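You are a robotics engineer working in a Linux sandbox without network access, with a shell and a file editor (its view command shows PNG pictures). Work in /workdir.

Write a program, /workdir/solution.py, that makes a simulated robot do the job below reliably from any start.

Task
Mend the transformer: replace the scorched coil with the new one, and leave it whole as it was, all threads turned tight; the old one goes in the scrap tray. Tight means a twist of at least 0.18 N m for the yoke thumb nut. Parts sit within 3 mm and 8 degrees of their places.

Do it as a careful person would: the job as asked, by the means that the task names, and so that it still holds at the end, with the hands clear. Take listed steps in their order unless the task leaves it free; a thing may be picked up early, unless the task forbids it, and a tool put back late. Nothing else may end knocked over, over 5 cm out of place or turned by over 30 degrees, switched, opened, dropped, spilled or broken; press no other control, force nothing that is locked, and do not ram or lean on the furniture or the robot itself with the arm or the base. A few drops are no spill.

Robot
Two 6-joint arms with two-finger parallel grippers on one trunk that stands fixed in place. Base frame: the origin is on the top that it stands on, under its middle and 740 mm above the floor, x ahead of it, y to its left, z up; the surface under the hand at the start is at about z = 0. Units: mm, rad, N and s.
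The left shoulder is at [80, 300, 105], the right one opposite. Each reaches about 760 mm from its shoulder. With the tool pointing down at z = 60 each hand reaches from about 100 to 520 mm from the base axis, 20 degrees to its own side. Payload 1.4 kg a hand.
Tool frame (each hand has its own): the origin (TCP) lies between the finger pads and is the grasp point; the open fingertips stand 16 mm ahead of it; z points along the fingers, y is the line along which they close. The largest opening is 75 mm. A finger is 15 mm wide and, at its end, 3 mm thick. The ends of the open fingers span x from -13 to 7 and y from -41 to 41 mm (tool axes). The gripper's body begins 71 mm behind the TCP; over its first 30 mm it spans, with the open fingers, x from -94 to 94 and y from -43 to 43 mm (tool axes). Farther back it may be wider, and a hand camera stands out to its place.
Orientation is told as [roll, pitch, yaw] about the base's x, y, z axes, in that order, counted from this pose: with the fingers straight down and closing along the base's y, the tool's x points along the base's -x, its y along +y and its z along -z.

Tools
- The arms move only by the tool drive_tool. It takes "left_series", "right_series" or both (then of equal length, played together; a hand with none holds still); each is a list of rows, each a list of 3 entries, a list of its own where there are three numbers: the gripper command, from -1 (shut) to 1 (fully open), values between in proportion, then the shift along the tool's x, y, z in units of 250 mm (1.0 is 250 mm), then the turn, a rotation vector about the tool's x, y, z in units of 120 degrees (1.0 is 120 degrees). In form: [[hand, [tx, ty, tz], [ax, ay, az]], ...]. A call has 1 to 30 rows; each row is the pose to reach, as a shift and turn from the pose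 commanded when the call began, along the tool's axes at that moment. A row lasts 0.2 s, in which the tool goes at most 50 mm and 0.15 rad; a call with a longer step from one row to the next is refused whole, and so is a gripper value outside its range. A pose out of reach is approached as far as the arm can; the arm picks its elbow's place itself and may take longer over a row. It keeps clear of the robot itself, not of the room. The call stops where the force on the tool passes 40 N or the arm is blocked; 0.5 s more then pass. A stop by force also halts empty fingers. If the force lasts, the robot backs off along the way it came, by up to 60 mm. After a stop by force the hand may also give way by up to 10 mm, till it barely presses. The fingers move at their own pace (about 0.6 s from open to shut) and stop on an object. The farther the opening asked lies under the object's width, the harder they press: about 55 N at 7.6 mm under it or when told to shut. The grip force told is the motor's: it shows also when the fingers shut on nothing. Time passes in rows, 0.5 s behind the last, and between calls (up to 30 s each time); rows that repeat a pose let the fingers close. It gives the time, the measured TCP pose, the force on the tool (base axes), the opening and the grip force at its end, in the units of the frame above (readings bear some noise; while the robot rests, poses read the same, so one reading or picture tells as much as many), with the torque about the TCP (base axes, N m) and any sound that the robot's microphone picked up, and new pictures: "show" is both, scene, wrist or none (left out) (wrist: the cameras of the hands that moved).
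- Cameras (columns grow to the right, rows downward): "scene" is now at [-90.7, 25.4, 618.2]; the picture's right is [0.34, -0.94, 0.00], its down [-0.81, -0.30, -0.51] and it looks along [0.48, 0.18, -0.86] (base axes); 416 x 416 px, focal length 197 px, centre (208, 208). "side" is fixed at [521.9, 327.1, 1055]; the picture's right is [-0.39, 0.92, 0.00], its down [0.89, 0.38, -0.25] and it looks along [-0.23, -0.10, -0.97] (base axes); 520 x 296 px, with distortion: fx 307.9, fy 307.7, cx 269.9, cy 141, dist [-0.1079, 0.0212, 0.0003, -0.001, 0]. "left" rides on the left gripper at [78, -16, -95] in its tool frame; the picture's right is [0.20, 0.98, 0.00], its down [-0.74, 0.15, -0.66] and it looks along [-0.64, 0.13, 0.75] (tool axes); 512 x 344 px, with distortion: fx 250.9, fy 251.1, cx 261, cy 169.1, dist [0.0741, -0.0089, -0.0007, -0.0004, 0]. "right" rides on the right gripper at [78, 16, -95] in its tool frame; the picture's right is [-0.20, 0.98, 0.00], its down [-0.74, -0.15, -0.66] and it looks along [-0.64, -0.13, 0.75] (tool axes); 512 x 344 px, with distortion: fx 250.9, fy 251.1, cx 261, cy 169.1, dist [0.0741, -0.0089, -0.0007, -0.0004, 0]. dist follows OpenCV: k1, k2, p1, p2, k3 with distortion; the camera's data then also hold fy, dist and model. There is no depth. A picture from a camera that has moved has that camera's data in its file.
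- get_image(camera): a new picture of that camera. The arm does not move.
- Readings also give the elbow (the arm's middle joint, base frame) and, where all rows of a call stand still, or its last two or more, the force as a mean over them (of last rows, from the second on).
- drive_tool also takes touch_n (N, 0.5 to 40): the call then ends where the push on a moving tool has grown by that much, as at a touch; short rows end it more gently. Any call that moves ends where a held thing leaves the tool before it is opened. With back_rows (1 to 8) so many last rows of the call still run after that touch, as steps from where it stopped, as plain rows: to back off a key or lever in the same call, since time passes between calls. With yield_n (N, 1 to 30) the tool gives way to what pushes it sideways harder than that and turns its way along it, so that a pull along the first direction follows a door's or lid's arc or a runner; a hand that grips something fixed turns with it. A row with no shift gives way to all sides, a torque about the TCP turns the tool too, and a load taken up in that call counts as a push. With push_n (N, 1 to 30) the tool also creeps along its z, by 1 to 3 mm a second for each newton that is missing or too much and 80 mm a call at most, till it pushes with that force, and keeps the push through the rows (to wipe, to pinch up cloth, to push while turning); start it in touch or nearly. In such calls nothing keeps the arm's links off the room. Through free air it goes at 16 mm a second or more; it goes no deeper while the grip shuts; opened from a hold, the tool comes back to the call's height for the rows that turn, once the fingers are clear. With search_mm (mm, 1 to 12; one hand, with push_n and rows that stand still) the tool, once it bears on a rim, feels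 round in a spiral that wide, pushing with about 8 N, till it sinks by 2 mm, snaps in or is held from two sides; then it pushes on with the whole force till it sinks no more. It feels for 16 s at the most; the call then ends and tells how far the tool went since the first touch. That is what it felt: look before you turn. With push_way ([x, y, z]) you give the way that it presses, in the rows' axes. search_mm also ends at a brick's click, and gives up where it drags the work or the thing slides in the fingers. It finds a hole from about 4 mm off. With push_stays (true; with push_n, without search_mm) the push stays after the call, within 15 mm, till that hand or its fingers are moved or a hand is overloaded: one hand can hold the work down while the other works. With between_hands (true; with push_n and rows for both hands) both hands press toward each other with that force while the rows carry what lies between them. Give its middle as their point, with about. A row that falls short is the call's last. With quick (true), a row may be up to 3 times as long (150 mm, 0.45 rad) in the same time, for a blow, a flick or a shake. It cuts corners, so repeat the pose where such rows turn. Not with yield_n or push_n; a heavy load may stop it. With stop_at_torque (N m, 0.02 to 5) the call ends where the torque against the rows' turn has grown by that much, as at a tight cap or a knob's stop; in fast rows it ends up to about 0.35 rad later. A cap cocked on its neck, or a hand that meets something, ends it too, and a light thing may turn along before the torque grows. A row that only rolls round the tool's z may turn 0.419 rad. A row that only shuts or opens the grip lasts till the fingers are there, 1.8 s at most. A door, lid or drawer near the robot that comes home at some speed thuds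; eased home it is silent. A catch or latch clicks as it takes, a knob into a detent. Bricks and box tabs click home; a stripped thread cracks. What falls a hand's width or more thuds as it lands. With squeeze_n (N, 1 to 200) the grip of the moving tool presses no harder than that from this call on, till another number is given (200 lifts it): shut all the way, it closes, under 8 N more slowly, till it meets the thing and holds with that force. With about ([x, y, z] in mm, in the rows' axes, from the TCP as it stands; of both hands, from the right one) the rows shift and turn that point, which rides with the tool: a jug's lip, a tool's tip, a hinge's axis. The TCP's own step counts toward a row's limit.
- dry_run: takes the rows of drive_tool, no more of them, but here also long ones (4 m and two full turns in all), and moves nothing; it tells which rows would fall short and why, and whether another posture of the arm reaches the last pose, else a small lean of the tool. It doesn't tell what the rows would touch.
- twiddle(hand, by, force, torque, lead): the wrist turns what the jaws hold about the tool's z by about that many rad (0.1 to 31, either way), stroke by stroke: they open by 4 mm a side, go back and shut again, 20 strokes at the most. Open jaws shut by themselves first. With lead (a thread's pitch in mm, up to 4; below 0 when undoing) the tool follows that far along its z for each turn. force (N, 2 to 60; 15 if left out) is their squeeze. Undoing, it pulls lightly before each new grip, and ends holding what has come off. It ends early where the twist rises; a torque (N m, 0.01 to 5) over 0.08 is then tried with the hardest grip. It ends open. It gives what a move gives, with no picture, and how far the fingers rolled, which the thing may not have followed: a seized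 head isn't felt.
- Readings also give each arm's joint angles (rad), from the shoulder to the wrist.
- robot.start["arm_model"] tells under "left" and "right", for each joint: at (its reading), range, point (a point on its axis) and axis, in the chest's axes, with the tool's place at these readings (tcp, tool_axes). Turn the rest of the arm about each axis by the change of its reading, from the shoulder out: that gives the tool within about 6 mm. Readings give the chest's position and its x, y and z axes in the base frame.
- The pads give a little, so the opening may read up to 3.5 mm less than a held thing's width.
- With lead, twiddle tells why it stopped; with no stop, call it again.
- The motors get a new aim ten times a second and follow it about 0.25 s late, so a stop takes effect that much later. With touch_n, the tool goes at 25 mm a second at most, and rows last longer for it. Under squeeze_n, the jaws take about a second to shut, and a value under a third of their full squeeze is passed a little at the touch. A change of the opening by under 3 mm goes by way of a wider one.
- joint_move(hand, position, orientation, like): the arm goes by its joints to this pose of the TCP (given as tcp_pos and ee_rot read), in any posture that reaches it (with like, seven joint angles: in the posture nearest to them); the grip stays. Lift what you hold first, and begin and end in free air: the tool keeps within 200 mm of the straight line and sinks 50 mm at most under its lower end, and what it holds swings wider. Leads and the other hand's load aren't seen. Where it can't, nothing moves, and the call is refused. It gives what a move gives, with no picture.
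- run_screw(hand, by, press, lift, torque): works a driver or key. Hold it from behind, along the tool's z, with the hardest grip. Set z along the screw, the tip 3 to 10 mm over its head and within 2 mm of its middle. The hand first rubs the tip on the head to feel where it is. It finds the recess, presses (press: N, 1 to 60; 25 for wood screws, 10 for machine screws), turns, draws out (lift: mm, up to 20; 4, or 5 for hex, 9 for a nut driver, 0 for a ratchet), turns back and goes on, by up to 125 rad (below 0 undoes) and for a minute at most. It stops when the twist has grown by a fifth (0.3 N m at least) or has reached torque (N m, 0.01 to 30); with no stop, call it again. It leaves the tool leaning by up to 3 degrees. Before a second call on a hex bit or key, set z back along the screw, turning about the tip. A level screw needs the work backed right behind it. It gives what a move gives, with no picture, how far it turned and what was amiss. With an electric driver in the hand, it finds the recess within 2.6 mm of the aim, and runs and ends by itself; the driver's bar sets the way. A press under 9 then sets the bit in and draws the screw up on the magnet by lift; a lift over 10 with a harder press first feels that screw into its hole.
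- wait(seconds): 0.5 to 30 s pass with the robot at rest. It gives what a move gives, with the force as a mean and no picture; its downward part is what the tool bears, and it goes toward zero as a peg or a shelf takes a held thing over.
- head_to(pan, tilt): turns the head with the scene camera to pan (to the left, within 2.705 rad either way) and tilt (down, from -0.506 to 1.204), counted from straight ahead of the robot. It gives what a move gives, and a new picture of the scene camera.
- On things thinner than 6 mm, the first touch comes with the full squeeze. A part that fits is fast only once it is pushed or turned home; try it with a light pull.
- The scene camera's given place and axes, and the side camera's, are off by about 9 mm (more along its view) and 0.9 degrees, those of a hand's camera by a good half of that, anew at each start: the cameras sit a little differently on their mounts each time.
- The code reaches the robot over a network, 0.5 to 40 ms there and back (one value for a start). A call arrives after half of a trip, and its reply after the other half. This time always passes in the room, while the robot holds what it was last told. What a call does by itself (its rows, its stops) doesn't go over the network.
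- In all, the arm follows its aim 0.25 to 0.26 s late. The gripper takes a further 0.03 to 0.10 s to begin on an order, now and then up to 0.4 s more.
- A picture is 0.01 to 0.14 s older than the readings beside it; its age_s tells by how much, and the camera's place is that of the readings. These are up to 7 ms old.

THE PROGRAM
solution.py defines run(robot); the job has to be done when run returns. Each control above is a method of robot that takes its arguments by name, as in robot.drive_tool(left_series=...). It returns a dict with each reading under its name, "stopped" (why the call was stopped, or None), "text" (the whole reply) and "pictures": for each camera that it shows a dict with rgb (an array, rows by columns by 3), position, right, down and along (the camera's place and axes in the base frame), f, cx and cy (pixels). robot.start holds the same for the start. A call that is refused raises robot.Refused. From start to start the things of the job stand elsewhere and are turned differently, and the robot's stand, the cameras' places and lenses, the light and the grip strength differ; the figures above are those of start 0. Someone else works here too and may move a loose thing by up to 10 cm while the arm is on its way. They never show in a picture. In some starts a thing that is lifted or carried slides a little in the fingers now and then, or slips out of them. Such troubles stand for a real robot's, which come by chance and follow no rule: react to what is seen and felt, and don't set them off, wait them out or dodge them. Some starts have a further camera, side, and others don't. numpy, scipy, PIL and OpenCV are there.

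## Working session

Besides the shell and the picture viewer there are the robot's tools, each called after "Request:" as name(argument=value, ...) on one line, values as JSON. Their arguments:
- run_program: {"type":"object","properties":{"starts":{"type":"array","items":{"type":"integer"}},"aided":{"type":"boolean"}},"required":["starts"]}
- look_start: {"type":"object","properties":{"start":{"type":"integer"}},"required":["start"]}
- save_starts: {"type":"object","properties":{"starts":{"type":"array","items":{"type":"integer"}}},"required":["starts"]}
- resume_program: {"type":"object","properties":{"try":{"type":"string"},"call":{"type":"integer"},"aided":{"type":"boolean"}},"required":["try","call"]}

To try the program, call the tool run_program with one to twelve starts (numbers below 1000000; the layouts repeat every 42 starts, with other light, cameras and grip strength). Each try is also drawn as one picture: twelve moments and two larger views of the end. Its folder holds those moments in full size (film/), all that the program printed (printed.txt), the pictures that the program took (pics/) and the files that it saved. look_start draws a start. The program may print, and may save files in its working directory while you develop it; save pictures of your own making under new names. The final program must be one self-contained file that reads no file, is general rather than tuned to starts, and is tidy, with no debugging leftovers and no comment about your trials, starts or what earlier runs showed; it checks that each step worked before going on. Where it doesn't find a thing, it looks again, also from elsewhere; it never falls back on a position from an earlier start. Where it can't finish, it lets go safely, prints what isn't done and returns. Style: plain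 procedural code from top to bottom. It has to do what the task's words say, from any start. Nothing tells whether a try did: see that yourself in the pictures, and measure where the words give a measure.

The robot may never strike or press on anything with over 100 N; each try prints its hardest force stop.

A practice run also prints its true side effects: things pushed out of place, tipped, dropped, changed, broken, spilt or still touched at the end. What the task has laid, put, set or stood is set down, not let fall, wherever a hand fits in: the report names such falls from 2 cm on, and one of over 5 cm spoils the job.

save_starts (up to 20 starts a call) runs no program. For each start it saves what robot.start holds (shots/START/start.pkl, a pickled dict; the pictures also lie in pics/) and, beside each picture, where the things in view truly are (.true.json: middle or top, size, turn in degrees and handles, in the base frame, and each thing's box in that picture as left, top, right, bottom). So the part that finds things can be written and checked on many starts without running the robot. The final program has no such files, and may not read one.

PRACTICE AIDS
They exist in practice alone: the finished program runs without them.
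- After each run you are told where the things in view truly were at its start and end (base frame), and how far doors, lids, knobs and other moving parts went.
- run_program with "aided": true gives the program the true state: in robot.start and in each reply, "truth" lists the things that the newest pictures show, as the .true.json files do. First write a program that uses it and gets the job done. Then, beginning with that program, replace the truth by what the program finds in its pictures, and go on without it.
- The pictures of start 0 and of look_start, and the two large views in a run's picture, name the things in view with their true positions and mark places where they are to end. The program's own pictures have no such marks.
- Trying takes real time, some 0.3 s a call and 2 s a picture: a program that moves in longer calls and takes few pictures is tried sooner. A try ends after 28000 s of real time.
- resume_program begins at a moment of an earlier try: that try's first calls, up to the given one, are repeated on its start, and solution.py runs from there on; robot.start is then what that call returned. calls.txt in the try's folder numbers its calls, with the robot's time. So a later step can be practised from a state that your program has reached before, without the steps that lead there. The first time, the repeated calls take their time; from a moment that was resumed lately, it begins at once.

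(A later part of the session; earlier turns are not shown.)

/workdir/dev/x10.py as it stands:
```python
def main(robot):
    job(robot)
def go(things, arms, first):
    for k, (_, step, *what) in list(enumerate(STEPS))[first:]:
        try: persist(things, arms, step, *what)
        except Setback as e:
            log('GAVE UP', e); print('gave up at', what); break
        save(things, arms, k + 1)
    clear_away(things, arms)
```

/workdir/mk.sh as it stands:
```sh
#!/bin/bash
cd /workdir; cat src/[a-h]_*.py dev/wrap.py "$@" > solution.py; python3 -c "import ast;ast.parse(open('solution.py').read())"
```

```bash
cd /workdir; cat src/g_plan*
```

```text
# ---------------------------------------------------------------- choosing grips and places

def opening(part):
    return min(75, part["width"] + 22)


def scraping(room, hand, gap):
    """How close the hand comes to the bench and the things on it. Its fingertips may come closer than the rest."""
    body = gripper(gap)
    own = body["edges"][::5, :3]
    others = np.vstack([UP * 500] + [carry(inv(hand) @ place, other["edges"][::4, :3]) for other, place in room])
    others, points = others[norm(others + UP * 70, axis=1) < 125], carry(hand, own)
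    spaces = np.r_[np.minimum(clearance(room, points), points[:, 2] + 3 * (own[:, 2] > 0)),
                   clearance([(body, np.eye(4))], others)]
    margins = np.interp(np.r_[own[:, 2], others[:, 2]], (-50, 0), (9, 3.5))
    return 5 * np.clip(1 - spaces / margins, 0, 3).max() ** 2


def like_failed(arm, hand):
    """How like this pose of the hand is to those that have been tried in vain."""
    return sum(np.exp(-norm(twist_of(inv(tried) @ hand) / (60, 60, 60, 0.5, 0.5, 0.5))) for tried in arm["tried"])


def awkwardness(arm, room, part, hands):
    """How cramped and how far out of reach these poses of the hand are, and how like those that have failed."""
    return 2.5 * like_failed(arm, hands[0]) + sum(
        crowding(arm, hand_points(arm, hand)).sum() + scraping(room, hand, opening(part))
        + 100 * max(0, 0.045 - leeway(arm, hand)) for hand in hands)


def goals(things, arm, part, where):
    """The poses in which a part may end on the transformer or in the tray."""
    if where == "transformer":
        return turnings(things[where]["place"] @ lifted(part["seat"], part.get("thread", 0)), part["turns"])
    tray = things[where]["place"]
    return turnings(pose(UP * TRAY_FLOOR - heading(azimuth(arm, tray)) * 10) @ tray, 12)


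def best_goal(things, arm, part, where, grasp):
    """The handiest of those poses with this grasp, and its cost. All else being equal, the part isn't turned.
    A nut needs room for its first turn, and the fingers shouldn't hide the transformer from the camera."""
    room, choices = surroundings(things, part), []
    for k, goal in enumerate(goals(things, arm, part, where)):
        hands = [goal @ grasp, lifted(goal @ grasp, part["entry"] + 6 if where == "transformer" else 10)]
        cost = 0.3 * (k > 0)
        if "thread" in part:
            hands.append(goal @ flat(0, 0, 0, -CATCH) @ grasp)
            cost = np.interp((inv(hands[0]) @ things[where]["place"])[0, 3], (-STUD_X, 0), (2, 0))
        choices.append((cost + awkwardness(arm, room, part, hands), goal))
    return min(choices, key=lambda choice: choice[0])


def askew(arm, hand):
    return abs(wrap(yaw_of(hand[:3, :3] @ DOWN_AXES) - azimuth(arm, hand)))


def plan_grasp(things, arm, part, where):
    """The tool's pose on a part that suits both its present place and the one it is to go to."""
    place, room, choices = place_of(things, part), surroundings(things, part), []
    for tilt in np.arange(-0.4, 0.85 if where == "bench" and not mounted(part) else 0.45, 0.1):
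        later = 0 if where == "bench" else best_goal(things, arm, part, where, gripping(part["grip"], 0, tilt))[0]
        for grasp in [turned @ gripping(part["grip"], 0, tilt) for turned in turnings(np.eye(4), part["turns"])]:
            hand = place @ grasp
            now = awkwardness(arm, room, part, [hand, lifted(hand, part["entry"] + 6 if mounted(part) else 25)])
            choices.append((now + later + 4 * abs(tilt) + 0.15 * askew(arm, hand), grasp))
    cost, grasp = min(choices, key=lambda choice: choice[0])
    log('grasp', part['name'], where, round(cost, 2), 'yaw', round(yaw_of(grasp[:3, :3] @ DOWN_AXES), 2), 'tilt', round(np.arccos(-grasp[2, 2]), 2))
    return grasp


def least_roll(part, grasp, side):
    """The roll nearest to upright at which a part can be set down, gripped from `side`; None if there is none."""
    for roll in np.linspace(0, -side, 1 + int(abs(side) / 0.04)):
        hand = lying(part, roll) @ grasp
        if hand[2, 2] < -0.5 and scraping([], hand, part["width"] + 4) < 1:
            return roll
    return None


def plan_rescue(things, arm, part):
    """For a part that has toppled or lies cramped: a grasp, and the roll at which it can then be set down."""
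    room, choices = surroundings(things, part), []
    if part["turns"] == 2:
        grasps = [(side, gripping(part["grip"] + 6 * (side != 0), 0, tilt))
                  for side in np.arange(-2, 3) * np.pi / 2 for tilt in np.arange(-0.4, 0.9, 0.2)]
    else:
        grasps = [(side, gripping(part["grip"] + shallow, np.pi / 2))
                  for side in np.arange(-26, 27) * 0.12 for shallow in ((0,) if "thread" in part else (0, 9))]
    for side, upright in grasps:
        grasp = rolled(part, side) @ upright
        places = [place for place in turnings(part["place"], part["turns"])
                  if (place @ grasp)[2, 2] < -0.55 and posture(arm, place @ grasp)[1] > 0.03]
        roll = least_roll(part, grasp, side) if places else None
        for place in places if roll is not None else ():
            hand = place @ grasp
            cost = awkwardness(arm, room, part, [hand, backed(hand, 30), backed(hand, 70)]) + 0.15 * askew(arm, hand)
            cost += 2 * (1 + hand[2, 2]) + 4 * hand[2, 1] ** 2 + np.interp(upright[2, 3], (36, 45), (0, 2))
            choices.append((cost + np.interp(abs(roll), (0.2, 0.8, 1.75, 2), (0, 4, 7, 13)), place, grasp, roll))
    for cost, place, grasp, roll in sorted(choices, key=lambda choice: choice[0])[:60]:
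        if cost < 45 and admitted(arm, backed(place @ grasp, 70), place @ grasp):
            log('rescue', part['name'], round(cost, 2), 'lean', round(lean_of(place), 2), '->', round(roll, 2), 'hand', show(place @ grasp @ pose(axes=DOWN_AXES)), 'scraping', round(scraping(room, place @ grasp, opening(part)), 2))
            part["place"] = place
            return grasp, roll
    part["missing"] = True
    raise Setback(f"the {part['name']} lies so that it can't be gripped")


def free_place(things, arm, user):
    """A free place on the bench for the arm's load, from which the arm `user` can take it again."""
    load, room = arm["load"], surroundings(things)
    part, rest = load["thing"], lying(load["thing"], load["roll"])
    half_x, half_y = part["body"]["size"][:2] + (12 if user is arm else 30)
    foot = np.array([(x, y, 5) for x in np.linspace(-half_x, half_x, 2 + int(half_x / 15)) for y in (-half_y, half_y)])
    grasp, choices = rest @ load["grasp"], []
    for reach in range(170, 400, 20):
        for way in np.arange(-1.7, 1.7, 0.08):
            middle = pose(user["base"] + heading(way) * reach)
            later = crowding(user, hand_points(user, middle @ gripping(part["grip"], way))).sum() * (user is not arm)
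            way_there = np.linspace(arm["pose"][:3, 3] * (1, 1, 0), middle[:3, 3], 14) + UP * 8
            carrying = apart(middle, arm["pose"]) * (0.001 + 0.008 * np.mean(clearance(room, way_there) < 25))
            for yaw in (-1.6, -1.1, -0.55, 0, 0.55, 1.1, 1.6):
                place = middle @ flat(0, 0, 0, azimuth(arm, middle) + yaw - yaw_of(grasp[:3, :3] @ DOWN_AXES))
                hand, feet = hand_points(arm, place @ grasp), carry(place, foot)
                cost = (crowding(arm, hand).sum() + 2 * crowding(user, feet).sum() + later + 0.15 * abs(yaw)
                        + np.sum(np.clip(1 - clearance(room, np.vstack([hand, feet])) / 45, 0, 2) ** 2)
                        + apart(place, things["transformer"]["place"]) / 1500 + carrying
                        + max(0, radius(arm, place) - 300) / 200 + max(0, abs(reach - 260) - 40) / 150
                        + 2.5 * like_failed(arm, place @ grasp))
                choices.append((cost, place))
    choices.sort(key=lambda choice: choice[0])
    for cost, place in choices[:600]:
        if in_reach(arm, place @ grasp, lifted(place @ grasp, 25)) and not behind_trunk(user, place):
            log('free place', part['name'], round(cost, 2), show(place))
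            return place @ rest
    raise Setback(f"there is no free place for the {part['name']}")


def behind_trunk(arm, place):
    """Whether the arm would come close to the robot's trunk in reaching for this place."""
    return min(norm(point) for point in np.linspace(arm["base"][:2], place[:2, 3], 30)) < 105


def plan_strokes(things, arm, nut):
    """The least tilt of the hand that gives long strokes on a nut, and the yaws between which they run."""
    place = things["transformer"]["place"] @ lifted(nut["seat"], THREAD + nut["entry"] + 3)
    best = (0.0, 0.0, 0.0)
    for tilt in np.arange(0, 0.56, 0.08):
        low = None
        for yaw in azimuth(arm, place) - yaw_of(place) + np.linspace(-1.85, 1.85, 21):
            if in_reach(arm, place @ gripping(nut["grip"], yaw, tilt)):
                low = yaw if low is None else low
                best = max(best, (tilt, low, yaw), key=lambda strokes: round(strokes[2] - strokes[1], 2))
            else:
                low = None
        if best[2] - best[1] > 2.5:
            break
    log('strokes', np.array(best), 'radius', round(radius(arm, place)))
    if best[2] - best[1] < 0.7:
        raise Setback(f"the {nut['name']} is out of reach")
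    return best
```

```bash
cd /workdir; cat src/h_work*
```

```text
# ---------------------------------------------------------------- turning the nuts

TIGHT, FIRM = 0.36, 0.5  # the twist that a nut needs and the one it is turned to: N m as read, with the friction


def approach(things, arm, part, grasp):
    """Bring the open fingers round a part, looking at it on the way."""
    planned = place_of(things, part)
    hand, arm["grip"] = planned @ grasp, opening(part) / 37.5 - 1
    travel(arm, aloft(arm, backed(hand, np.clip(SAFE_HEIGHT - hand[2, 3], 0, 70 if part["fallen"] else 130))))
    near = part["body"]["size"][2] + 24 - part["grip"] + 8 * part["fallen"]
    for length, doubt in [(70, 2)] * part["fallen"] + [(near, 2 if part["fallen"] else 2.5), (0, 1), (0, 1)]:
        watch(things, arm, part, doubt)
        if apart(place_of(things, part), planned) > 40:
            raise Setback(f"the {part['name']} has been moved")
        alike = turnings(place_of(things, part), 180 if "thread" in part and part["fallen"] else part["turns"])
        place = max(alike, key=lambda turned: turned[:3, 0] @ planned[:3, 0])
        if not mounted(part):
            part["place"] = place
        move(arm, backed(place @ grasp, length) if part["fallen"] else lifted(place @ grasp, length))


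def check_grip(things, arm, part):
    if arm["gap"] < part["width"] - 10:
        part.update(place=place_of(things, part), rise=None, missing=True, fallen=True)
    if not -5.5 < arm["gap"] - part["width"] < 3:
        raise Setback(f"the fingers have missed the {part['name']}")


def seize(things, arm, part):
    set_gap(arm, 0)
    check_grip(things, arm, part)


def stroke(things, arm, nut, yaws, rises, tilt, gap, spin=0.37, **options):
    """Set the fingers to `gap`, then turn the hand about a nut's stud."""
    seat = things["transformer"]["place"] @ nut["seat"]
    count = max(1, int(np.ceil(abs(yaws[1] - yaws[0]) / spin)))
    postures = [posture(arm, eased(arm, seat @ gripping(nut["grip"] + rise, yaw, tilt)))[0]
                for yaw, rise in np.linspace(*zip(yaws, rises), count + 1)[1:]]
    drive(arm, [arm["aim"]] + lead(arm, postures), gap, quick=True, **options)
    if gap == 0:
        check_grip(things, arm, nut)
    if arm["stopped"] and "stop_at_torque" not in options:
        raise Setback(f"the {nut['name']} doesn't turn: {arm['stopped']}")


def comes_free(arm, hand):
    """Pull lightly at the nut in the fingers, from the tool pose `hand`, and tell whether it comes along."""
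    height = arm["pose"][2, 3]
    move(arm, lifted(hand, 8), 4, free=False)
    log('  pull', round(arm["pose"][2, 3] - height, 1))
    if arm["pose"][2, 3] - height > 4:
        return True
    move(arm, hand, 4, free=False)
    return False


def catches(arm):
    """Press the nut in the fingers down and turn it a little. Tells whether the thread then holds it."""
    axis = pose((arm["pose"] @ arm["load"]["in_hand"])[:3, 3])
    hands = [axis @ flat(0, 0, -4, -angle) @ inv(axis) @ arm["pose"] for angle in np.linspace(0, CATCH, 10)]
    follow(arm, [posture(arm, eased(arm, hand))[0] for hand in hands], free=False)
    log('  caught?', [t['foot_top_z'] for t in truth('yoke thumb nut')])
    return not comes_free(arm, arm["pose"])


def unscrew(things, arm, nut):
    """Turn a nut off its thread, slowly where it comes loose. Gives the grasp in which the fingers then hold it."""
    tilt, low, high = plan_strokes(things, arm, nut)
    grasp = gripping(nut["grip"], low, tilt)
    approach(things, arm, nut, grasp)
    seize(things, arm, nut)
    if nut["rise"] == THREAD and comes_free(arm, place_of(things, nut) @ grasp):
        return grasp
    for count in range(int(3 * THREAD / LEAD / (high - low))):
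        end = min(high, low + (THREAD - nut["rise"]) / LEAD + 1.2)
        rises, grasp = (nut["rise"], min(nut["rise"] + (end - low) * LEAD, THREAD)), gripping(nut["grip"], end, tilt)
        stroke(things, arm, nut, (low, end), rises, tilt, 0, 0.37 if rises[1] < THREAD - 0.1 else 0.15)
        nut["rise"] = rises[1]
        if nut["rise"] == THREAD and comes_free(arm, place_of(things, nut) @ grasp):
            return grasp
        if count % 4 == 0:
            watch(things, arm, nut)
        stroke(things, arm, nut, (end, low), (nut["rise"],) * 2, tilt, 42)
    raise Setback(f"the {nut['name']} doesn't come off")


def follow_nut(things, arm, nut):
    """Look at a nut that is being turned down, and note it if it has stayed higher than was reckoned."""
    view = watch(things, arm, nut)
    on = seen_on_seat(things, view, nut, nut["rise"])
    on = seen_on_seat(things, view, nut, THREAD) if on is None else on
    if on is not None and on[2, 3] > nut["rise"] + 1.8:
        nut["rise"] = min(THREAD, on[2, 3] - 0.5)


def turn_tight(things, arm, nut, yaw, tilt):
    """Turn a seated nut on in small steps till it is firm, or till three grips have only got it tight.
    Tells whether it is tight."""
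    for _ in range(3):
        watch(things, arm, nut)
        move(arm, place_of(things, nut) @ gripping(nut["grip"], yaw, tilt))
        seize(things, arm, nut)
        last, most = 0.0, 0.0
        for turned in np.arange(1, 19) * 0.035:
            stroke(things, arm, nut, (yaw, yaw - turned), (nut["rise"],) * 2, tilt, None, 1.0)
            last, most = arm["torque"][2], max(most, (last + arm["torque"][2]) / 2)
            log('  twist', last)
            if most > FIRM:
                log('TIGHT', most)
                return True
        log('TIGHT (not firm)' if most >= TIGHT else 'NOT TIGHT', most)
        stroke(things, arm, nut, (yaw - turned, yaw), (nut["rise"],) * 2, tilt, 42)
        if most < TIGHT:
            nut["rise"] -= turned * LEAD
            return False
    return True


def turn_down(things, arm, nut, least):
    """Turn a nut down its stud till it is tight or, by the count of its turns, at the rise `least`."""
    tilt, low, high = plan_strokes(things, arm, nut)
    approach(things, arm, nut, gripping(nut["grip"], high, tilt))
    for count in range(int(3 * THREAD / LEAD / (high - low))):
        end = max(low, high - (nut["rise"] - least) / LEAD)
        rises = np.array([nut["rise"], nut["rise"] - (high - end) * LEAD])
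        press = 3 if rises[0] > THREAD - PITCH else 0
        spin = 0.37 if 1.3 < rises[1] and rises[0] < THREAD - 0.3 else 0.135
        stroke(things, arm, nut, (high, end), rises - press, tilt, 0, spin, stop_at_torque=0.25)
        hand, midway, stopped = inv(place_of(things, nut)) @ arm["pose"], (end + high) / 2, arm["stopped"]
        yaw = midway + wrap(yaw_of(hand[:3, :3] @ DOWN_AXES) - midway)
        nut["rise"] -= (high - yaw) * LEAD
        log('  rise', round(nut["rise"], 2))
        if stopped:
            relax(arm)
        if count % 4 == 3 or stopped:
            follow_nut(things, arm, nut)
        if stopped and nut["rise"] > 2.5:
            stroke(things, arm, nut, (yaw, high), (nut["rise"],) * 2, tilt, 0)
            nut["rise"] += (high - yaw) * LEAD
            continue
        if nut["rise"] > least + 0.05:
            stroke(things, arm, nut, (yaw, high), (nut["rise"],) * 2, tilt, 42)
            nut["tight"] = bool(stopped) and turn_tight(things, arm, nut, high, tilt)
        if nut["tight"] or nut["rise"] <= least + 0.05:
            relax(arm)
            set_gap(arm, 45)
            move(arm, lifted(arm["pose"], 22), free=False)
            return
    raise Setback(f"the {nut['name']} doesn't go down its thread")


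# ---------------------------------------------------------------- taking and putting

def plan_pick(things, arm, part, where):
    """A grasp that suits `where` a part is to go. One that has toppled or lies cramped has to go to the bench first:
    then the roll at which it is to be set down there is given too."""
    if mounted(part):
        return plan_grasp(things, arm, part, where), None
    if lean_of(part["place"]) < 0.2 and (lies_free(things, part) or not part["fallen"]):
        grasp = plan_grasp(things, arm, part, where)
        hand = part["place"] @ grasp
        if scraping(surroundings(things, part), hand, opening(part)) < 2.5 and admitted(arm, lifted(hand, 35), hand):
            return grasp, None
    part["fallen"] = True
    return plan_rescue(things, arm, part)


def pick_up(things, arm, part, where):
    """Take a part from the bench or off the transformer."""
    roll, miss = None, np.zeros(3)
    if mounted(part) and "thread" in part:
        grasp = unscrew(things, arm, part)
    else:
        grasp, roll = plan_pick(things, arm, part, where)
        arm["tried"].append(place_of(things, part) @ grasp)
        part["missing"] = part["fallen"]
        approach(things, arm, part, grasp)
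        seize(things, arm, part)
        miss = (inv(arm["pose"]) @ place_of(things, part) @ grasp)[:3, 3] * (1, 0, 1)
    hand, seized = place_of(things, part) @ grasp, pose(miss) @ inv(grasp)
    if roll is None:
        stations = [lifted(hand, part["entry"] + 12 if mounted(part) else 25)]
    else:
        stations = [lifted(hand, 6), lifted(backed(hand, 70), 6)]
    arm["load"] = {"thing": part, "where": where if roll is None else "bench", "grasp": grasp, "roll": roll or 0.0,
                   "rescued": roll is not None, "seized": seized, "in_hand": seized, "sag": arm["sag"]}
    part.update(place=None, rise=None, missing=False, fallen=False)
    arm["tried"] = []
    for station in stations:
        move(arm, station, 5, free=False)
    update_map(arm, things)


def let_go(arm):
    """Open the fingers round a load that stands on something, and draw them clear of it."""
    load, arm["load"] = arm["load"], None
    part, arm["sag"], arm["tried"] = load["thing"], load["sag"], []
    part.update(place=arm["pose"] @ load["in_hand"], missing=True, fallen=True)
    relax(arm)
    set_gap(arm, part["width"] + (10 if load["rescued"] else 18))
    way = -arm["pose"][:3, 2] if load["rescued"] else UP
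    move(arm, pose(way * (part["body"]["size"][2] + 26 - part["grip"])) @ arm["pose"], free=False)


def set_down(things, arm, user):
    """Set the load down in the tray, or on a free place of the bench from which the arm `user` can take it."""
    load, tray = arm["load"], things["tray"]
    part, grasp = load["thing"], load["grasp"]
    place = best_goal(things, arm, part, "tray", grasp)[1] if load["where"] == "tray" else free_place(things, arm, user)
    arm["tried"].append(place @ grasp)
    travel(arm, aloft(arm, place @ grasp))
    if load["where"] == "tray":
        in_tray = inv(tray["place"]) @ place
        watch(things, arm, tray, 2.5)
        place = tray["place"] @ in_tray
    else:
        follow_load(things, arm, look(arm))
    hand = eased(arm, place @ inv(load["in_hand"]))
    hand = lifted(hand, lowest(part["body"], place) - lowest(part["body"], hand @ load["in_hand"]))
    travel(arm, eased(arm, lifted(hand, 60)))
    move(arm, lifted(hand, 20))
    touch_down(arm, hand)
    log('set down', part['name'], show(arm["pose"] @ load["in_hand"]), round(arm["pose"][2, 3] - hand[2, 3], 1))
    let_go(arm)
    if not load["rescued"]:
        part.update(missing=False, fallen=False, place=flat(*part["place"][:3, 3], yaw_of(part["place"])))
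        try:
            watch(things, arm, part, 1.5)
        finally:
            part["fallen"] = part["missing"]


def rub(arm, middle, shifts):
    follow(arm, [posture(arm, eased(arm, pose(shift) @ middle))[0] for shift in shifts], free=False)


def feel_round(arm, middle, reach, start):
    """Rub the load to and fro through the tool pose `middle`, each time in a new direction."""
    phases = np.linspace(0, 4 * np.pi, 29)[1:]
    rub(arm, middle, [heading(start + phase / 4) * reach * np.sin(phase) for phase in phases])


def work_in(arm):
    """Let the yoke bear with its own weight, and rub it about, so that it doesn't hang on the studs' shoulders."""
    middle, arm["sag"] = arm["pose"], arm["load"]["sag"]
    lines = [way * 8 * np.sin(phase) for way in middle[:3, :2].T for phase in np.linspace(0, 2 * np.pi, 15)[1:]]
    rub(arm, middle, lines + [heading(phase) * (10 - phase / 2) for phase in np.linspace(0, 20, 45)])


def fit_on(things, arm):
    """Put the load on its leg or its studs."""
    load, core = arm["load"], things["transformer"]
    part, entry = load["thing"], load["thing"]["entry"]
    seat = inv(core["place"]) @ best_goal(things, arm, part, "transformer", load["grasp"])[1]
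    ends = np.outer((-1, 1), part["body"]["size"] * (1, 0, 0))

    def hand(height):
        return core["place"] @ lifted(seat, height) @ inv(load["in_hand"])

    def seen():
        """How far the load is beside its seat, and how far its higher end is above it."""
        watch(things, arm, core)
        on = inv(core["place"] @ seat) @ arm["pose"] @ load["in_hand"]
        return norm(on[:2, 3]), carry(on, ends)[:, 2].max()

    travel(arm, aloft(arm, hand(0)))
    watch(things, arm, core, 2.5)
    for attempt in range(3):
        for height in (entry + 13, entry + 7):
            move(arm, hand(height))
            watch(things, arm, core)
        middle = hand(0)
        move(arm, hand(entry - 6), 2.5, free=False)
        middle[2, 3], (beside, above) = arm["pose"][2, 3], seen()
        for k, start in enumerate((0, 0.4, 0.2, 0.6)):
            if above < entry - 2.5 and k >= attempt:
                break
            log('FEEL', k)
            feel_round(arm, lifted(middle, -3 - k), 3.5 + k, start + attempt)
            beside, above = seen()
        if above < entry - 2.5 and beside < 3.5:
            touch_down(arm, hand(0))
            if seen()[1] < 3 and ("thread" not in part or catches(arm)):
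                if part["name"] == "yoke":
                    work_in(arm)
                let_go(arm)
                if note_seated(things, arm, part, 1):
                    return
                raise Setback(f"the {part['name']} hasn't stayed on its seat")
        move(arm, lifted(arm["pose"], hand(entry + 7)[2, 3] - arm["pose"][2, 3]), 5, free=False)
    load["where"] = "bench"
    raise Setback(f"the {part['name']} doesn't go on")


# ---------------------------------------------------------------- the job

def lies_free(things, part):
    """Whether a part lies on the bench, clear of all other things."""
    if mounted(part):
        return False
    outline_below = carry(part["place"], part["body"]["edges"][:, :3]) * (1, 1, 0) + UP * 2
    return clearance(surroundings(things, part), outline_below).min() > 8


def is_at(things, part, where):
    if where == "transformer" or mounted(part):
        return where == "transformer" and mounted(part)
    if where == "bench":
        return lies_free(things, part)
    middle = carry(inv(things["tray"]["place"]) @ part["place"], UP * part["middle"])
    return bool(np.all(np.abs(middle) < (55, 40, 37)))


def fallen_on_seat(things, arm, part, within_mm):
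    """If a fallen part is this near to its seat, look whether it has come to rest on that."""
    if not part["fallen"]:
        return False
    seat = things["transformer"]["place"] @ part["seat"]
    if apart(part["place"], seat) > within_mm:
        return False
    travel(arm, aloft(arm, flat(*seat[:3, 3]) @ gripping(165 - seat[2, 3], azimuth(arm, seat))))
    return note_seated(things, arm, part, 2.5)


def find_again(things, arms, thing):
    """Find a thing that isn't where it was, if that is so."""
    if not thing["missing"] or fallen_on_seat(things, arms[0], thing, 50):
        return
    arm = min(arms, key=lambda arm: radius(arm, thing["place"]) - 200 * (arm is arms[0]) + 200 * (not arm["views"]))
    if arm is not arms[0]:
        withdraw(arms[0])
    if not pick_out(things, arm, thing, look_at(things, arm, thing["place"][:3, 3] * (1, 1, 0) + UP * 20)):
        withdraw(arm)
        search(things, arms, thing)
    elif arm is not arms[0]:
        withdraw(arm)
    fallen_on_seat(things, arms[0], thing, 8)


def take(things, arms, part, where):
    """Pick a part up. One that lies awkwardly is first put in a handy place, by the arm that is nearer to it."""
    arm = arms[0]
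    far = not mounted(part) and (radius(arm, part["place"]) > 420 or behind_trunk(arm, part["place"])
                                 or len(arm["tried"]) > 1)
    if far:
        arm = min(arms, key=lambda arm: radius(arm, part["place"]))
    if arm is not arms[0]:
        withdraw(arms[0])
        if arm["landmark"] != part["name"]:
            search(things, [arm], part)
        travel(arm, viewpoint(things, arm, part["place"][:3, 3], 0, False))
        watch(things, arm, part, 2.5)
    refresh(things, arm)
    pick_up(things, arm, part, "bench" if far else where)


def bring(things, arms, name, where):
    """Bring a part to the bench, the tray or the transformer."""
    part = things[name]
    for _ in range(8):
        if not any(arm["load"] for arm in arms):
            find_again(things, arms, part)
            if is_at(things, part, where):
                return
            take(things, arms, part, where)
        arm = arms[0] if arms[0]["load"] else arms[1]
        if arm["load"]["where"] == "transformer":
            fit_on(things, arm)
        else:
            set_down(things, arm, arms[0])
        if arm is not arms[0]:
            withdraw(arm)
        update_map(arms[0], things)
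    raise Setback(f"the {name} doesn't get to the {where}")


def screw_on(things, arms, name):
    """Put a nut on and run it down to the yoke, but no farther: alone, it would only lever the yoke's far end up."""
    bring(things, arms, name, "transformer")
    turn_down(things, arms[0], things[name], 0.4)


def tighten(things, arms, name):
    """Turn a nut tight. If it isn't within a turn past its seat, it may have stayed higher than was reckoned."""
    nut = things[name]
    bring(things, arms, name, "transformer")
    nut.update(tight=False, rise=max(nut["rise"], -0.5))
    turn_down(things, arms[0], nut, -1.2)
    if not nut["tight"]:
        raise Setback(f"the {name} doesn't get tight")


def back_off(arms):
    """After a setback: empty fingers open, a hand that is low rises, and an arm that hinders the other gives way."""
    for arm in arms:
        if arm["views"]:
            relax(arm)
            if not arm["load"]:
                set_gap(arm, max(arm["gap"] + 18, 45))
            rise = min(60, SAFE_HEIGHT - underside(arm, arm["pose"]))
            if rise > 10:
                move(arm, lifted(arm["pose"], rise) if arm["load"] else backed(arm["pose"], rise), free=False)
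    for arm in arms:
        if arm["in_the_way"]:
            arm["in_the_way"] = False
            give_way(arm)


def persist(things, arms, step, *what):
    """Do a step, trying it again after a setback."""
    for attempt in range(8):
        try:
            if attempt:
                back_off(arms)
                find_again(things, arms, things["transformer"])
                find_again(things, arms, things["tray"])
            log('STEP', step.__name__, what)
            return step(things, arms, *what)
        except Setback as setback:
            print(f"Setback: {setback}.")
            log('SETBACK', setback)
    raise Setback("it went wrong again and again")


def clear_away(things, arms):
    """Set down whatever a hand still holds, and draw the hands back."""
    for arm in arms:
        for _ in range(3):
            try:
                back_off([arm])
                if arm["load"]:
                    arm["load"]["where"] = "bench"
                    set_down(things, arm, arm)
                if arm["views"]:
                    withdraw(arm)
                break
            except Setback as setback:
                print(f"Setback: {setback}.")


STEPS = [("find the things", survey),
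         ("take the first nut off", bring, "first nut", "bench"),
         ("take the second nut off", bring, "second nut", "bench"),
         ("lift the yoke off", bring, "yoke", "bench"),
         ("put the scorched coil in the tray", bring, "old coil", "tray"),
         ("put the new coil on", bring, "new coil", "transformer"),
         ("put the yoke back", bring, "yoke", "transformer"),
         ("screw the first nut on", screw_on, "first nut"),
         ("screw the second nut on", screw_on, "second nut"),
         ("tighten the second nut", tighten, "second nut"),
         ("tighten the first nut", tighten, "first nut")]


def run(robot):
    things, arms = make_things(), make_arms(robot)
    report = "The transformer is mended."
    for count, (_, *step) in enumerate(STEPS):
        try:
            persist(things, arms, *step)
            save(things, arms, count + 1)
        except Setback:
            report = "Not done: " + "; ".join(title for title, *_ in STEPS[count:]) + "."
            break
    clear_away(things, arms)
    print(report)
```

```bash
cd /workdir; ./mk.sh dev/x10.py; cp -r src src_v6
```

```text
(no output)
```

Request:
run_program(starts=[213,218,220,223,228,231], aided=true)

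```text
start 213: the program ran to its end; ended at 810 s after 404 calls; force stops 0; side effects: none; picture: runs/043_start213/film.png
truly, at the start (base frame, mm): transformer core middle [226.0, 134.0, 57.0], turned -124.0 degrees; red transformer coil middle [248.0, 167.0, 55.0], turned -124.0 degrees; new coil middle [205.0, -59.0, 22.0], turned 130.0 degrees; core yoke middle [226.0, 134.0, 91.0], turned -124.0 degrees; yoke thumb nut middle [275.0, 207.0, 111.0], turned -124.0 degrees; yoke thumb nut middle [177.0, 61.0, 111.0], turned -124.0 degrees; scorched coil middle [204.0, 102.0, 55.0], turned -124.0 degrees; scrap tray top [458.0, 215.0, 4.0], turned -138.0 degrees; scrap tray middle [458.0, 215.0, 20.0], turned -138.0 degrees; leaflet middle [465.0, -81.0, 133.0], turned -145.0 degrees; marker pen middle [120.0, -488.0, 9.0], turned -155.0 degrees
truly, at the end (base frame, mm): transformer core middle [226.0, 134.0, 57.0], turned -124.0 degrees; red transformer coil middle [247.0, 167.0, 55.0], turned -124.0 degrees; new coil middle [204.0, 102.0, 55.0], turned -34.0 degrees; core yoke middle [225.0, 134.0, 91.0], turned -124.0 degrees; yoke thumb nut middle [275.0, 207.0, 111.0], turned 36.0 degrees; yoke thumb nut middle [176.0, 61.0, 111.0], turned -127.0 degrees; scorched coil middle [448.0, 220.0, 26.0], turned 42.0 degrees; scrap tray top [458.0, 215.0, 4.0], turned -138.0 degrees; scrap tray middle [458.0, 215.0, 20.0], turned -138.0 degrees; leaflet middle [465.0, -81.0, 133.0], turned -145.0 degrees; marker pen middle [120.0, -488.0, 9.0], turned -155.0 degrees
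The transformer is mended.

start 218: the program ran to its end; ended at 945 s after 434 calls; force stops 0; side effects: none; picture: runs/043_start218/film.png
truly, at the start (base frame, mm): transformer core middle [299.0, 335.0, 57.0], turned -37.0 degrees; red transformer coil middle [268.0, 359.0, 55.0], turned -37.0 degrees; new coil middle [366.0, 80.0, 22.0], turned 100.0 degrees; core yoke middle [299.0, 335.0, 91.0], turned -37.0 degrees; yoke thumb nut middle [229.0, 389.0, 111.0], turned -37.0 degrees; yoke thumb nut middle [369.0, 282.0, 111.0], turned -37.0 degrees; scorched coil middle [330.0, 312.0, 55.0], turned -37.0 degrees; scrap tray top [386.0, 588.0, 4.0], turned -87.0 degrees; leaflet middle [533.0, 214.0, 133.0], turned -90.0 degrees; marker pen middle [580.0, -210.0, 9.0], turned -110.0 degrees; scrap tray middle [386.0, 588.0, 20.0], turned -87.0 degrees
truly, at the end (base frame, mm): transformer core middle [299.0, 335.0, 57.0], turned -37.0 degrees; red transformer coil middle [268.0, 359.0, 55.0], turned -37.0 degrees; new coil middle [330.0, 311.0, 55.0], turned 143.0 degrees; core yoke middle [299.0, 334.0, 91.0], turned -37.0 degrees; yoke thumb nut middle [229.0, 389.0, 111.0], turned -96.0 degrees; yoke thumb nut middle [369.0, 282.0, 111.0], turned 57.0 degrees; scorched coil middle [380.0, 582.0, 26.0], turned -27.0 degrees; scrap tray top [386.0, 588.0, 4.0], turned -87.0 degrees; marker pen middle [580.0, -210.0, 9.0], turned -110.0 degrees; leaflet middle [533.0, 214.0, 133.0], turned -90.0 degrees; scrap tray middle [386.0, 588.0, 20.0], turned -87.0 degrees
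Setback: the second nut isn't where it was.
The transformer is mended.

start 220: the program ran to its end; ended at 1026 s after 496 calls; force stops 0; side effects: none; picture: runs/043_start220/film.png
truly, at the start (base frame, mm): transformer core middle [343.0, 202.0, 57.0], turned -168.0 degrees; red transformer coil middle [381.0, 210.0, 55.0], turned -168.0 degrees; new coil middle [153.0, 22.0, 22.0], turned -43.0 degrees; core yoke middle [343.0, 202.0, 91.0], turned -168.0 degrees; yoke thumb nut middle [429.0, 221.0, 111.0], turned -168.0 degrees; yoke thumb nut middle [257.0, 183.0, 111.0], turned -168.0 degrees; scorched coil middle [305.0, 194.0, 55.0], turned -168.0 degrees; scrap tray top [488.0, 384.0, 4.0], turned -134.0 degrees; scrap tray middle [488.0, 384.0, 20.0], turned -134.0 degrees; marker pen middle [191.0, -417.0, 9.0], turned -155.0 degrees; leaflet middle [484.0, -53.0, 133.0], turned -136.0 degrees
truly, at the end (base frame, mm): transformer core middle [343.0, 202.0, 57.0], turned -168.0 degrees; red transformer coil middle [381.0, 210.0, 55.0], turned -168.0 degrees; new coil middle [305.0, 193.0, 55.0], turned 12.0 degrees; core yoke middle [344.0, 202.0, 91.0], turned -168.0 degrees; yoke thumb nut middle [429.0, 221.0, 111.0], turned -57.0 degrees; yoke thumb nut middle [257.0, 183.0, 111.0], turned 174.0 degrees; scorched coil middle [479.0, 383.0, 26.0], turned 166.0 degrees; scrap tray top [488.0, 384.0, 4.0], turned -134.0 degrees; marker pen middle [191.0, -417.0, 9.0], turned -155.0 degrees; leaflet middle [484.0, -53.0, 133.0], turned -136.0 degrees; scrap tray middle [488.0, 384.0, 20.0], turned -134.0 degrees
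Setback: the yoke doesn't go on.
Setback: the second nut slipped out of the fingers.
The transformer is mended.

start 223: the program ran to its end; ended at 867 s after 451 calls; force stops 0; side effects: none; picture: runs/043_start223/film.png
truly, at the start (base frame, mm): transformer core middle [297.0, 189.0, 57.0], turned 165.0 degrees; red transformer coil middle [334.0, 179.0, 55.0], turned 165.0 degrees; new coil middle [182.0, 71.0, 22.0], turned 130.0 degrees; core yoke middle [297.0, 189.0, 91.0], turned 165.0 degrees; yoke thumb nut middle [382.0, 167.0, 111.0], turned 165.0 degrees; yoke thumb nut middle [212.0, 211.0, 111.0], turned 165.0 degrees; scorched coil middle [259.0, 199.0, 55.0], turned 165.0 degrees; scrap tray top [520.0, 351.0, 4.0], turned -147.0 degrees; scrap tray middle [520.0, 351.0, 20.0], turned -147.0 degrees; leaflet middle [520.0, -39.0, 133.0], turned -136.0 degrees
truly, at the end (base frame, mm): transformer core middle [297.0, 189.0, 57.0], turned 165.0 degrees; red transformer coil middle [334.0, 179.0, 55.0], turned 165.0 degrees; new coil middle [259.0, 198.0, 55.0], turned 165.0 degrees; core yoke middle [297.0, 189.0, 91.0], turned 166.0 degrees; yoke thumb nut middle [382.0, 167.0, 111.0], turned -2.0 degrees; yoke thumb nut middle [212.0, 211.0, 112.0], turned -10.0 degrees; scorched coil middle [512.0, 352.0, 26.0], turned -56.0 degrees; scrap tray top [520.0, 351.0, 4.0], turned -147.0 degrees; leaflet middle [520.0, -39.0, 133.0], turned -136.0 degrees; scrap tray middle [520.0, 351.0, 20.0], turned -147.0 degrees
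The transformer is mended.

start 228: the program ran to its end; ended at 803 s after 380 calls; force stops 0; side effects: none; picture: runs/043_start228/film.png
truly, at the start (base frame, mm): transformer core middle [250.0, 325.0, 57.0], turned -114.0 degrees; red transformer coil middle [266.0, 361.0, 55.0], turned -114.0 degrees; new coil middle [283.0, 128.0, 22.0], turned 46.0 degrees; core yoke middle [250.0, 325.0, 91.0], turned -114.0 degrees; yoke thumb nut middle [287.0, 406.0, 111.0], turned -114.0 degrees; yoke thumb nut middle [214.0, 245.0, 111.0], turned -114.0 degrees; scorched coil middle [234.0, 290.0, 55.0], turned -114.0 degrees; scrap tray top [390.0, 579.0, 4.0], turned -78.0 degrees; scrap tray middle [390.0, 579.0, 20.0], turned -78.0 degrees; marker pen middle [580.0, -210.0, 9.0], turned -110.0 degrees
truly, at the end (base frame, mm): transformer core middle [250.0, 325.0, 57.0], turned -114.0 degrees; red transformer coil middle [266.0, 361.0, 55.0], turned -114.0 degrees; new coil middle [235.0, 290.0, 55.0], turned 156.0 degrees; core yoke middle [250.0, 326.0, 91.0], turned -115.0 degrees; yoke thumb nut middle [286.0, 406.0, 111.0], turned -13.0 degrees; yoke thumb nut middle [214.0, 245.0, 111.0], turned -102.0 degrees; scorched coil middle [381.0, 578.0, 26.0], turned 101.0 degrees; scrap tray top [390.0, 579.0, 4.0], turned -78.0 degrees; marker pen middle [580.0, -210.0, 9.0], turned -110.0 degrees; leaflet middle [521.0, 164.0, 133.0], turned -76.0 degrees; scrap tray middle [390.0, 579.0, 20.0], turned -78.0 degrees
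The transformer is mended.

start 231: the program ran to its end; ended at 1123 s after 535 calls; force stops 0; side effects: none; picture: runs/043_start231/film.png
truly, at the start (base frame, mm): transformer core middle [263.0, 160.0, 57.0], turned -91.0 degrees; red transformer coil middle [264.0, 199.0, 55.0], turned -91.0 degrees; new coil middle [17.0, -113.0, 22.0], turned -16.0 degrees; core yoke middle [263.0, 160.0, 91.0], turned -91.0 degrees; yoke thumb nut middle [264.0, 248.0, 111.0], turned -91.0 degrees; yoke thumb nut middle [262.0, 72.0, 111.0], turned -91.0 degrees; scorched coil middle [263.0, 121.0, 55.0], turned -91.0 degrees; scrap tray top [377.0, 351.0, 4.0], turned -140.0 degrees; scrap tray middle [377.0, 351.0, 20.0], turned -140.0 degrees; leaflet middle [426.0, -32.0, 133.0], turned -138.0 degrees
truly, at the end (base frame, mm): transformer core middle [263.0, 160.0, 57.0], turned -91.0 degrees; red transformer coil middle [264.0, 199.0, 55.0], turned -91.0 degrees; new coil middle [263.0, 121.0, 55.0], turned -91.0 degrees; core yoke middle [263.0, 159.0, 91.0], turned -91.0 degrees; yoke thumb nut middle [264.0, 248.0, 111.0], turned 43.0 degrees; yoke thumb nut middle [262.0, 72.0, 111.0], turned -43.0 degrees; scorched coil middle [370.0, 349.0, 26.0], turned -50.0 degrees; scrap tray top [377.0, 351.0, 4.0], turned -140.0 degrees; marker pen middle [120.0, -417.0, 9.0], turned -155.0 degrees; scrap tray middle [377.0, 351.0, 20.0], turned -140.0 degrees; leaflet middle [426.0, -33.0, 133.0], turned -138.0 degrees
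Setback: the new coil isn't where it was.
The transformer is mended.
```

```bash
cd /workdir; for s in 213 218 220 223 228 231; do echo == $s; grep -E "TIGHT|SETBACK|FEEL|FINAL|END" runs/043_start$s/log.txt | cut -c1-200 | tr '\n' ';'; echo; done; cat dev/x10.py
```

```text
== 213
FEEL 0;TIGHT (not firm) 0.495;TIGHT 0.51;TIGHT (not firm) 0.45999999999999996;TIGHT 0.525;
== 218
FEEL 0;SETBACK the second nut isn't where it was;FEEL 0;TIGHT 0.52;TIGHT 0.505;
== 220
FEEL 0;FEEL 1;FEEL 2;FEEL 3;FEEL 0;FEEL 0;FEEL 0;FEEL 0;FEEL 1;SETBACK the yoke doesn't go on;FEEL 0;FEEL 0;FEEL 1;FEEL 0;FEEL 1;SETBACK the second nut slipped out of the fingers;TIGHT 0.51;TIGHT 0.56;
== 223
FEEL 0;FEEL 1;FEEL 2;FEEL 3;FEEL 0;FEEL 0;FEEL 0;TIGHT 0.51;TIGHT (not firm) 0.46499999999999997;TIGHT 0.5449999999999999;TIGHT 0.51;
== 228
FEEL 0;FEEL 0;TIGHT 0.6;TIGHT 0.51;
== 231
SETBACK the new coil isn't where it was;TIGHT 0.6;TIGHT 0.505;
def main(robot):
    job(robot)
def go(things, arms, first):
    for k, (_, step, *what) in list(enumerate(STEPS))[first:]:
        try: persist(things, arms, step, *what)
        except Setback as e:
            log('GAVE UP', e); print('gave up at', what); break
        save(things, arms, k + 1)
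    clear_away(things, arms)
```

```bash
cd /workdir; grep -v "^#\|   spot\|   likely\|   fit\|CHECKPOINT\|^fingers " runs/043_start223/log.txt | cut -c1-200 | tail -150
```

```text
     on thing [89.0 -1.3 110.1 | -0.8 0.2 89.8]
FEEL 0
  watch transformer 0.82 (315.6 184.9 0.8 | yaw 165.9 lean 1.1) [  1.66   2.01 -12.   -69.16 -18.61  17.59]
  load 1.0 slid [0.1 0.1 -0.1 | 0.0 -0.8 -0.0]
     on thing [89.8 -1.5 107.1 | -0.9 -0.1 89.9]
  watch transformer 0.81 (316.0 184.7 0.9 | yaw 165.8 lean 1.0) [  1.54   1.62 -11.9  -69.64 -18.43  17.67]
  load 1.0 slid [0.1 0.1 -0.1 | -0.0 -0.9 -0.0]
     on thing [89.6 -1.7 106.2 | -0.6 0.4 89.8]
  caught? [[0.0, 16.0], [109.0, 125.0]]
  pull 0.4
  watch transformer 0.8 (317.3 185.2 0.7 | yaw 165.1 lean 0.4) [  1.4    1.31 -11.78 -69.99 -18.25  17.75]
  on seat first nut 0.95 [1.2 -0.5 4.2 | -0.0 0.3 0.0]
strokes [ 0.   -5.22 -1.52] radius 196
  watch transformer 0.83 (316.5 186.7 -0.3 | yaw 165.4 lean 0.5) [  1.13   1.31 -11.3  -69.96 -18.36  18.  ]
  watch transformer 0.83 (316.1 186.2 -0.4 | yaw 165.2 lean 0.5) [  1.29   0.96 -11.15 -70.25 -18.5   17.82]
  watch transformer 0.86 (316.6 186.9 -0.3 | yaw 165.6 lean 0.5) [  1.27   0.55 -10.99 -70.69 -18.44  17.82]
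  rise 5.41
  rise 4.82
  rise 4.23
  rise 3.64
  watch transformer 0.78 (317.2 184.0 0.0 | yaw 165.2 lean 0.6) [  1.38   0.39 -10.99 -70.93 -18.59  17.69]
  on seat first nut 1.0 [1.1 -1.1 2.6 | 0.4 0.1 0.0]
  rise 3.05
  rise 2.47
  rise 1.88
  rise 1.29
  watch transformer 0.82 (316.7 183.8 0.4 | yaw 165.0 lean 0.6) [  1.02  -0.8   -8.88 -71.1  -19.01  19.44]
  on seat first nut 0.91 [1.0 -1.1 0.1 | 0.4 0.1 -0.0]
  rise 1.28
  watch transformer 0.82 (315.7 186.8 -0.4 | yaw 165.9 lean 0.4) [  0.56  -1.59  -7.21 -71.34 -19.22  20.47]
  on seat first nut 0.97 [0.1 -0.4 0.6 | -0.1 0.0 0.0]
  watch transformer 0.82 (316.8 187.6 -0.6 | yaw 166.2 lean 0.3) [  0.63  -1.66  -7.34 -71.74 -19.47  20.68]
  twist 0.25
  twist 0.35
  twist 0.36
  twist 0.36
  twist 0.33
  twist 0.38
  twist 0.35
  twist 0.4
  twist 0.47
  twist 0.55
TIGHT 0.51
STEP screw_on ('second nut',)
grasp second nut transformer 0.82 yaw -2.09 tilt 0.1
  watch second nut 0.96 (373.8 320.2 0.0 | yaw 117.6 lean 0.4) [  0.98  -1.77  -7.21 -71.75 -19.78  20.42]
  watch second nut 0.94 (372.0 318.1 -0.4 | yaw 117.7 lean 0.1) [  0.98  -1.77  -7.21 -71.75 -19.78  20.42]
  watch second nut 0.97 (371.5 318.1 -0.2 | yaw 117.7 lean 0.0) [  0.98  -1.77  -7.21 -71.75 -19.78  20.42]
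  watch transformer 0.9 (318.0 183.4 1.0 | yaw 165.2 lean 0.7) [  0.98  -1.77  -7.21 -71.75 -19.78  20.42]
  load 0.98 slid [-0.2 0.1 0.5 | -0.0 -1.0 0.0]
     on thing [-86.5 -1.8 136.2 | -1.9 2.4 -89.2]
  watch transformer 0.92 (318.2 183.7 0.1 | yaw 165.0 lean 0.7) [ -0.07   0.89  -7.81 -71.28 -19.24  18.62]
  load 0.97 slid [-0.1 0.1 0.4 | -0.0 -1.2 0.0]
     on thing [-88.6 -0.8 127.0 | -0.6 1.0 -89.8]
  watch transformer 0.95 (318.1 185.0 -0.4 | yaw 165.0 lean 0.6) [ -0.68   2.21  -8.01 -70.81 -18.92  17.92]
  load 1.0 slid [-0.0 0.0 0.4 | -0.0 -1.4 0.0]
     on thing [-88.9 0.9 120.4 | -0.0 0.3 -90.0]
  watch transformer 0.95 (318.1 185.6 -0.5 | yaw 165.2 lean 0.6) [ -0.79   2.7   -8.05 -70.44 -18.89  18.08]
  load 0.95 slid [0.1 0.1 0.3 | -0.0 -1.5 0.0]
     on thing [-88.3 -0.3 108.0 | 0.1 -0.0 -90.0]
  watch transformer 0.93 (317.4 185.1 -0.6 | yaw 165.2 lean 0.5) [ -0.56   2.98  -8.05 -70.16 -19.01  18.49]
  load 0.95 slid [-0.0 0.1 0.4 | -0.0 -1.3 0.0]
     on thing [-88.4 -0.2 107.8 | -0.1 0.2 -90.0]
  caught? [[109.0, 125.0], [104.0, 120.0]]
  pull 0.6
  watch transformer 0.78 (317.4 184.8 0.6 | yaw 165.3 lean 0.2) [ -0.63   3.11  -8.1  -69.96 -18.96  18.49]
  on seat second nut 0.96 [0.3 -0.1 4.1 | 0.2 -0.0 -0.0]
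strokes [ 0.16 -4.56 -1.97] radius 369
  watch transformer 0.95 (319.1 189.3 -1.4 | yaw 165.3 lean 1.4) [ -0.77   3.29  -7.88 -69.85 -18.92  18.53]
  watch transformer 0.93 (317.9 188.4 -1.6 | yaw 165.0 lean 1.5) [ -0.46   3.48  -7.85 -69.62 -19.47  18.79]
  watch transformer 0.91 (317.8 188.5 -1.2 | yaw 164.9 lean 1.6) [ -0.79   3.08  -8.08 -69.35 -19.85  19.17]
  rise 5.59
  rise 5.18
  rise 4.77
  rise 4.35
  watch transformer 0.76 (315.9 182.9 -0.7 | yaw 166.1 lean 0.3) [ -1.14   2.8   -8.33 -69.08 -20.28  19.51]
  on seat second nut 0.95 [0.1 -0.1 4.4 | 0.3 0.0 -0.0]
  rise 3.94
  rise 3.53
  rise 3.12
  rise 2.71
  watch transformer 0.7 (316.2 183.1 -0.8 | yaw 166.1 lean 0.4) [ -1.09   2.54  -8.3  -69.26 -19.77  18.93]
  on seat second nut 0.97 [0.2 -0.1 2.8 | 0.3 0.1 -0.0]
  rise 2.3
  rise 1.88
  rise 1.47
  rise 1.06
  watch transformer 0.76 (315.8 182.0 -0.2 | yaw 166.4 lean 0.5) [ -1.01   2.34  -8.36 -69.31 -19.38  18.61]
  on seat second nut 1.0 [0.3 0.1 0.8 | 0.2 0.1 -0.0]
  rise 0.65
  rise 0.4
STEP tighten ('second nut',)
strokes [ 0.08 -4.58 -1.99] radius 368
  watch transformer 0.93 (318.5 187.8 -1.6 | yaw 165.2 lean 0.7) [ -1.12   2.39  -8.29 -69.59 -18.9   18.17]
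  watch transformer 0.86 (317.9 187.1 -1.6 | yaw 164.7 lean 0.6) [ -0.72   2.65  -8.17 -69.31 -19.44  18.35]
  watch transformer 0.89 (316.8 186.4 -1.0 | yaw 164.7 lean 0.6) [ -0.95   2.42  -8.24 -69.03 -19.72  18.62]
  rise -0.01
  rise -0.11
  watch transformer 0.97 (317.7 185.6 -1.2 | yaw 164.8 lean 0.6) [ -1.4    2.15  -8.53 -68.8  -20.02  18.92]
  on seat second nut 0.95 [-0.1 -0.0 -0.3 | -0.1 0.1 0.0]
  watch transformer 0.92 (317.6 187.5 -0.9 | yaw 165.0 lean 0.5) [ -1.48   2.15  -8.52 -68.32 -20.06  18.99]
  twist 0.21
  twist 0.32
  twist 0.39
  twist 0.35
  twist 0.3
  twist 0.43
  twist 0.41
  twist 0.37
  twist 0.4
  twist 0.32
  twist 0.27
  twist 0.21
  twist 0.22
  twist 0.32
  twist 0.29
  twist 0.44
  twist 0.44
  twist 0.49
TIGHT (not firm) 0.46499999999999997
  watch transformer 0.98 (316.8 187.4 -0.6 | yaw 165.1 lean 0.4) [ -1.2    2.29  -8.51 -68.06 -20.43  19.12]
  twist 0.3
  twist 0.34
  twist 0.41
  twist 0.45
  twist 0.5
  twist 0.46
  twist 0.51
  twist 0.58
TIGHT 0.5449999999999999
STEP tighten ('first nut',)
strokes [ 0.   -5.22 -1.52] radius 194
  watch transformer 0.83 (315.5 188.2 -1.6 | yaw 165.6 lean 1.0) [ -0.95   2.39  -8.61 -67.97 -20.76  19.3 ]
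  watch transformer 0.83 (314.7 186.8 -1.4 | yaw 165.5 lean 0.9) [ -0.77   2.18  -8.84 -68.35 -21.44  18.52]
  watch transformer 0.84 (315.2 187.2 -1.3 | yaw 165.8 lean 0.7) [ -0.77   1.95  -9.06 -68.95 -21.41  18.56]
  rise 1.28
  watch transformer 0.83 (315.4 187.6 -1.1 | yaw 166.0 lean 0.6) [ -0.69   1.8   -9.43 -69.43 -21.57  18.28]
  on seat first nut 0.97 [-0.0 -0.2 0.9 | -0.1 -0.0 0.0]
  watch transformer 0.84 (315.5 186.7 -1.1 | yaw 165.8 lean 0.6) [ -0.52   1.7   -9.64 -69.92 -21.83  17.83]
  twist 0.33
  twist 0.44
  twist 0.53
  twist 0.45
  twist 0.42
  twist 0.42
  twist 0.3
  twist 0.21
  twist 0.43
  twist 0.59
TIGHT 0.51
```

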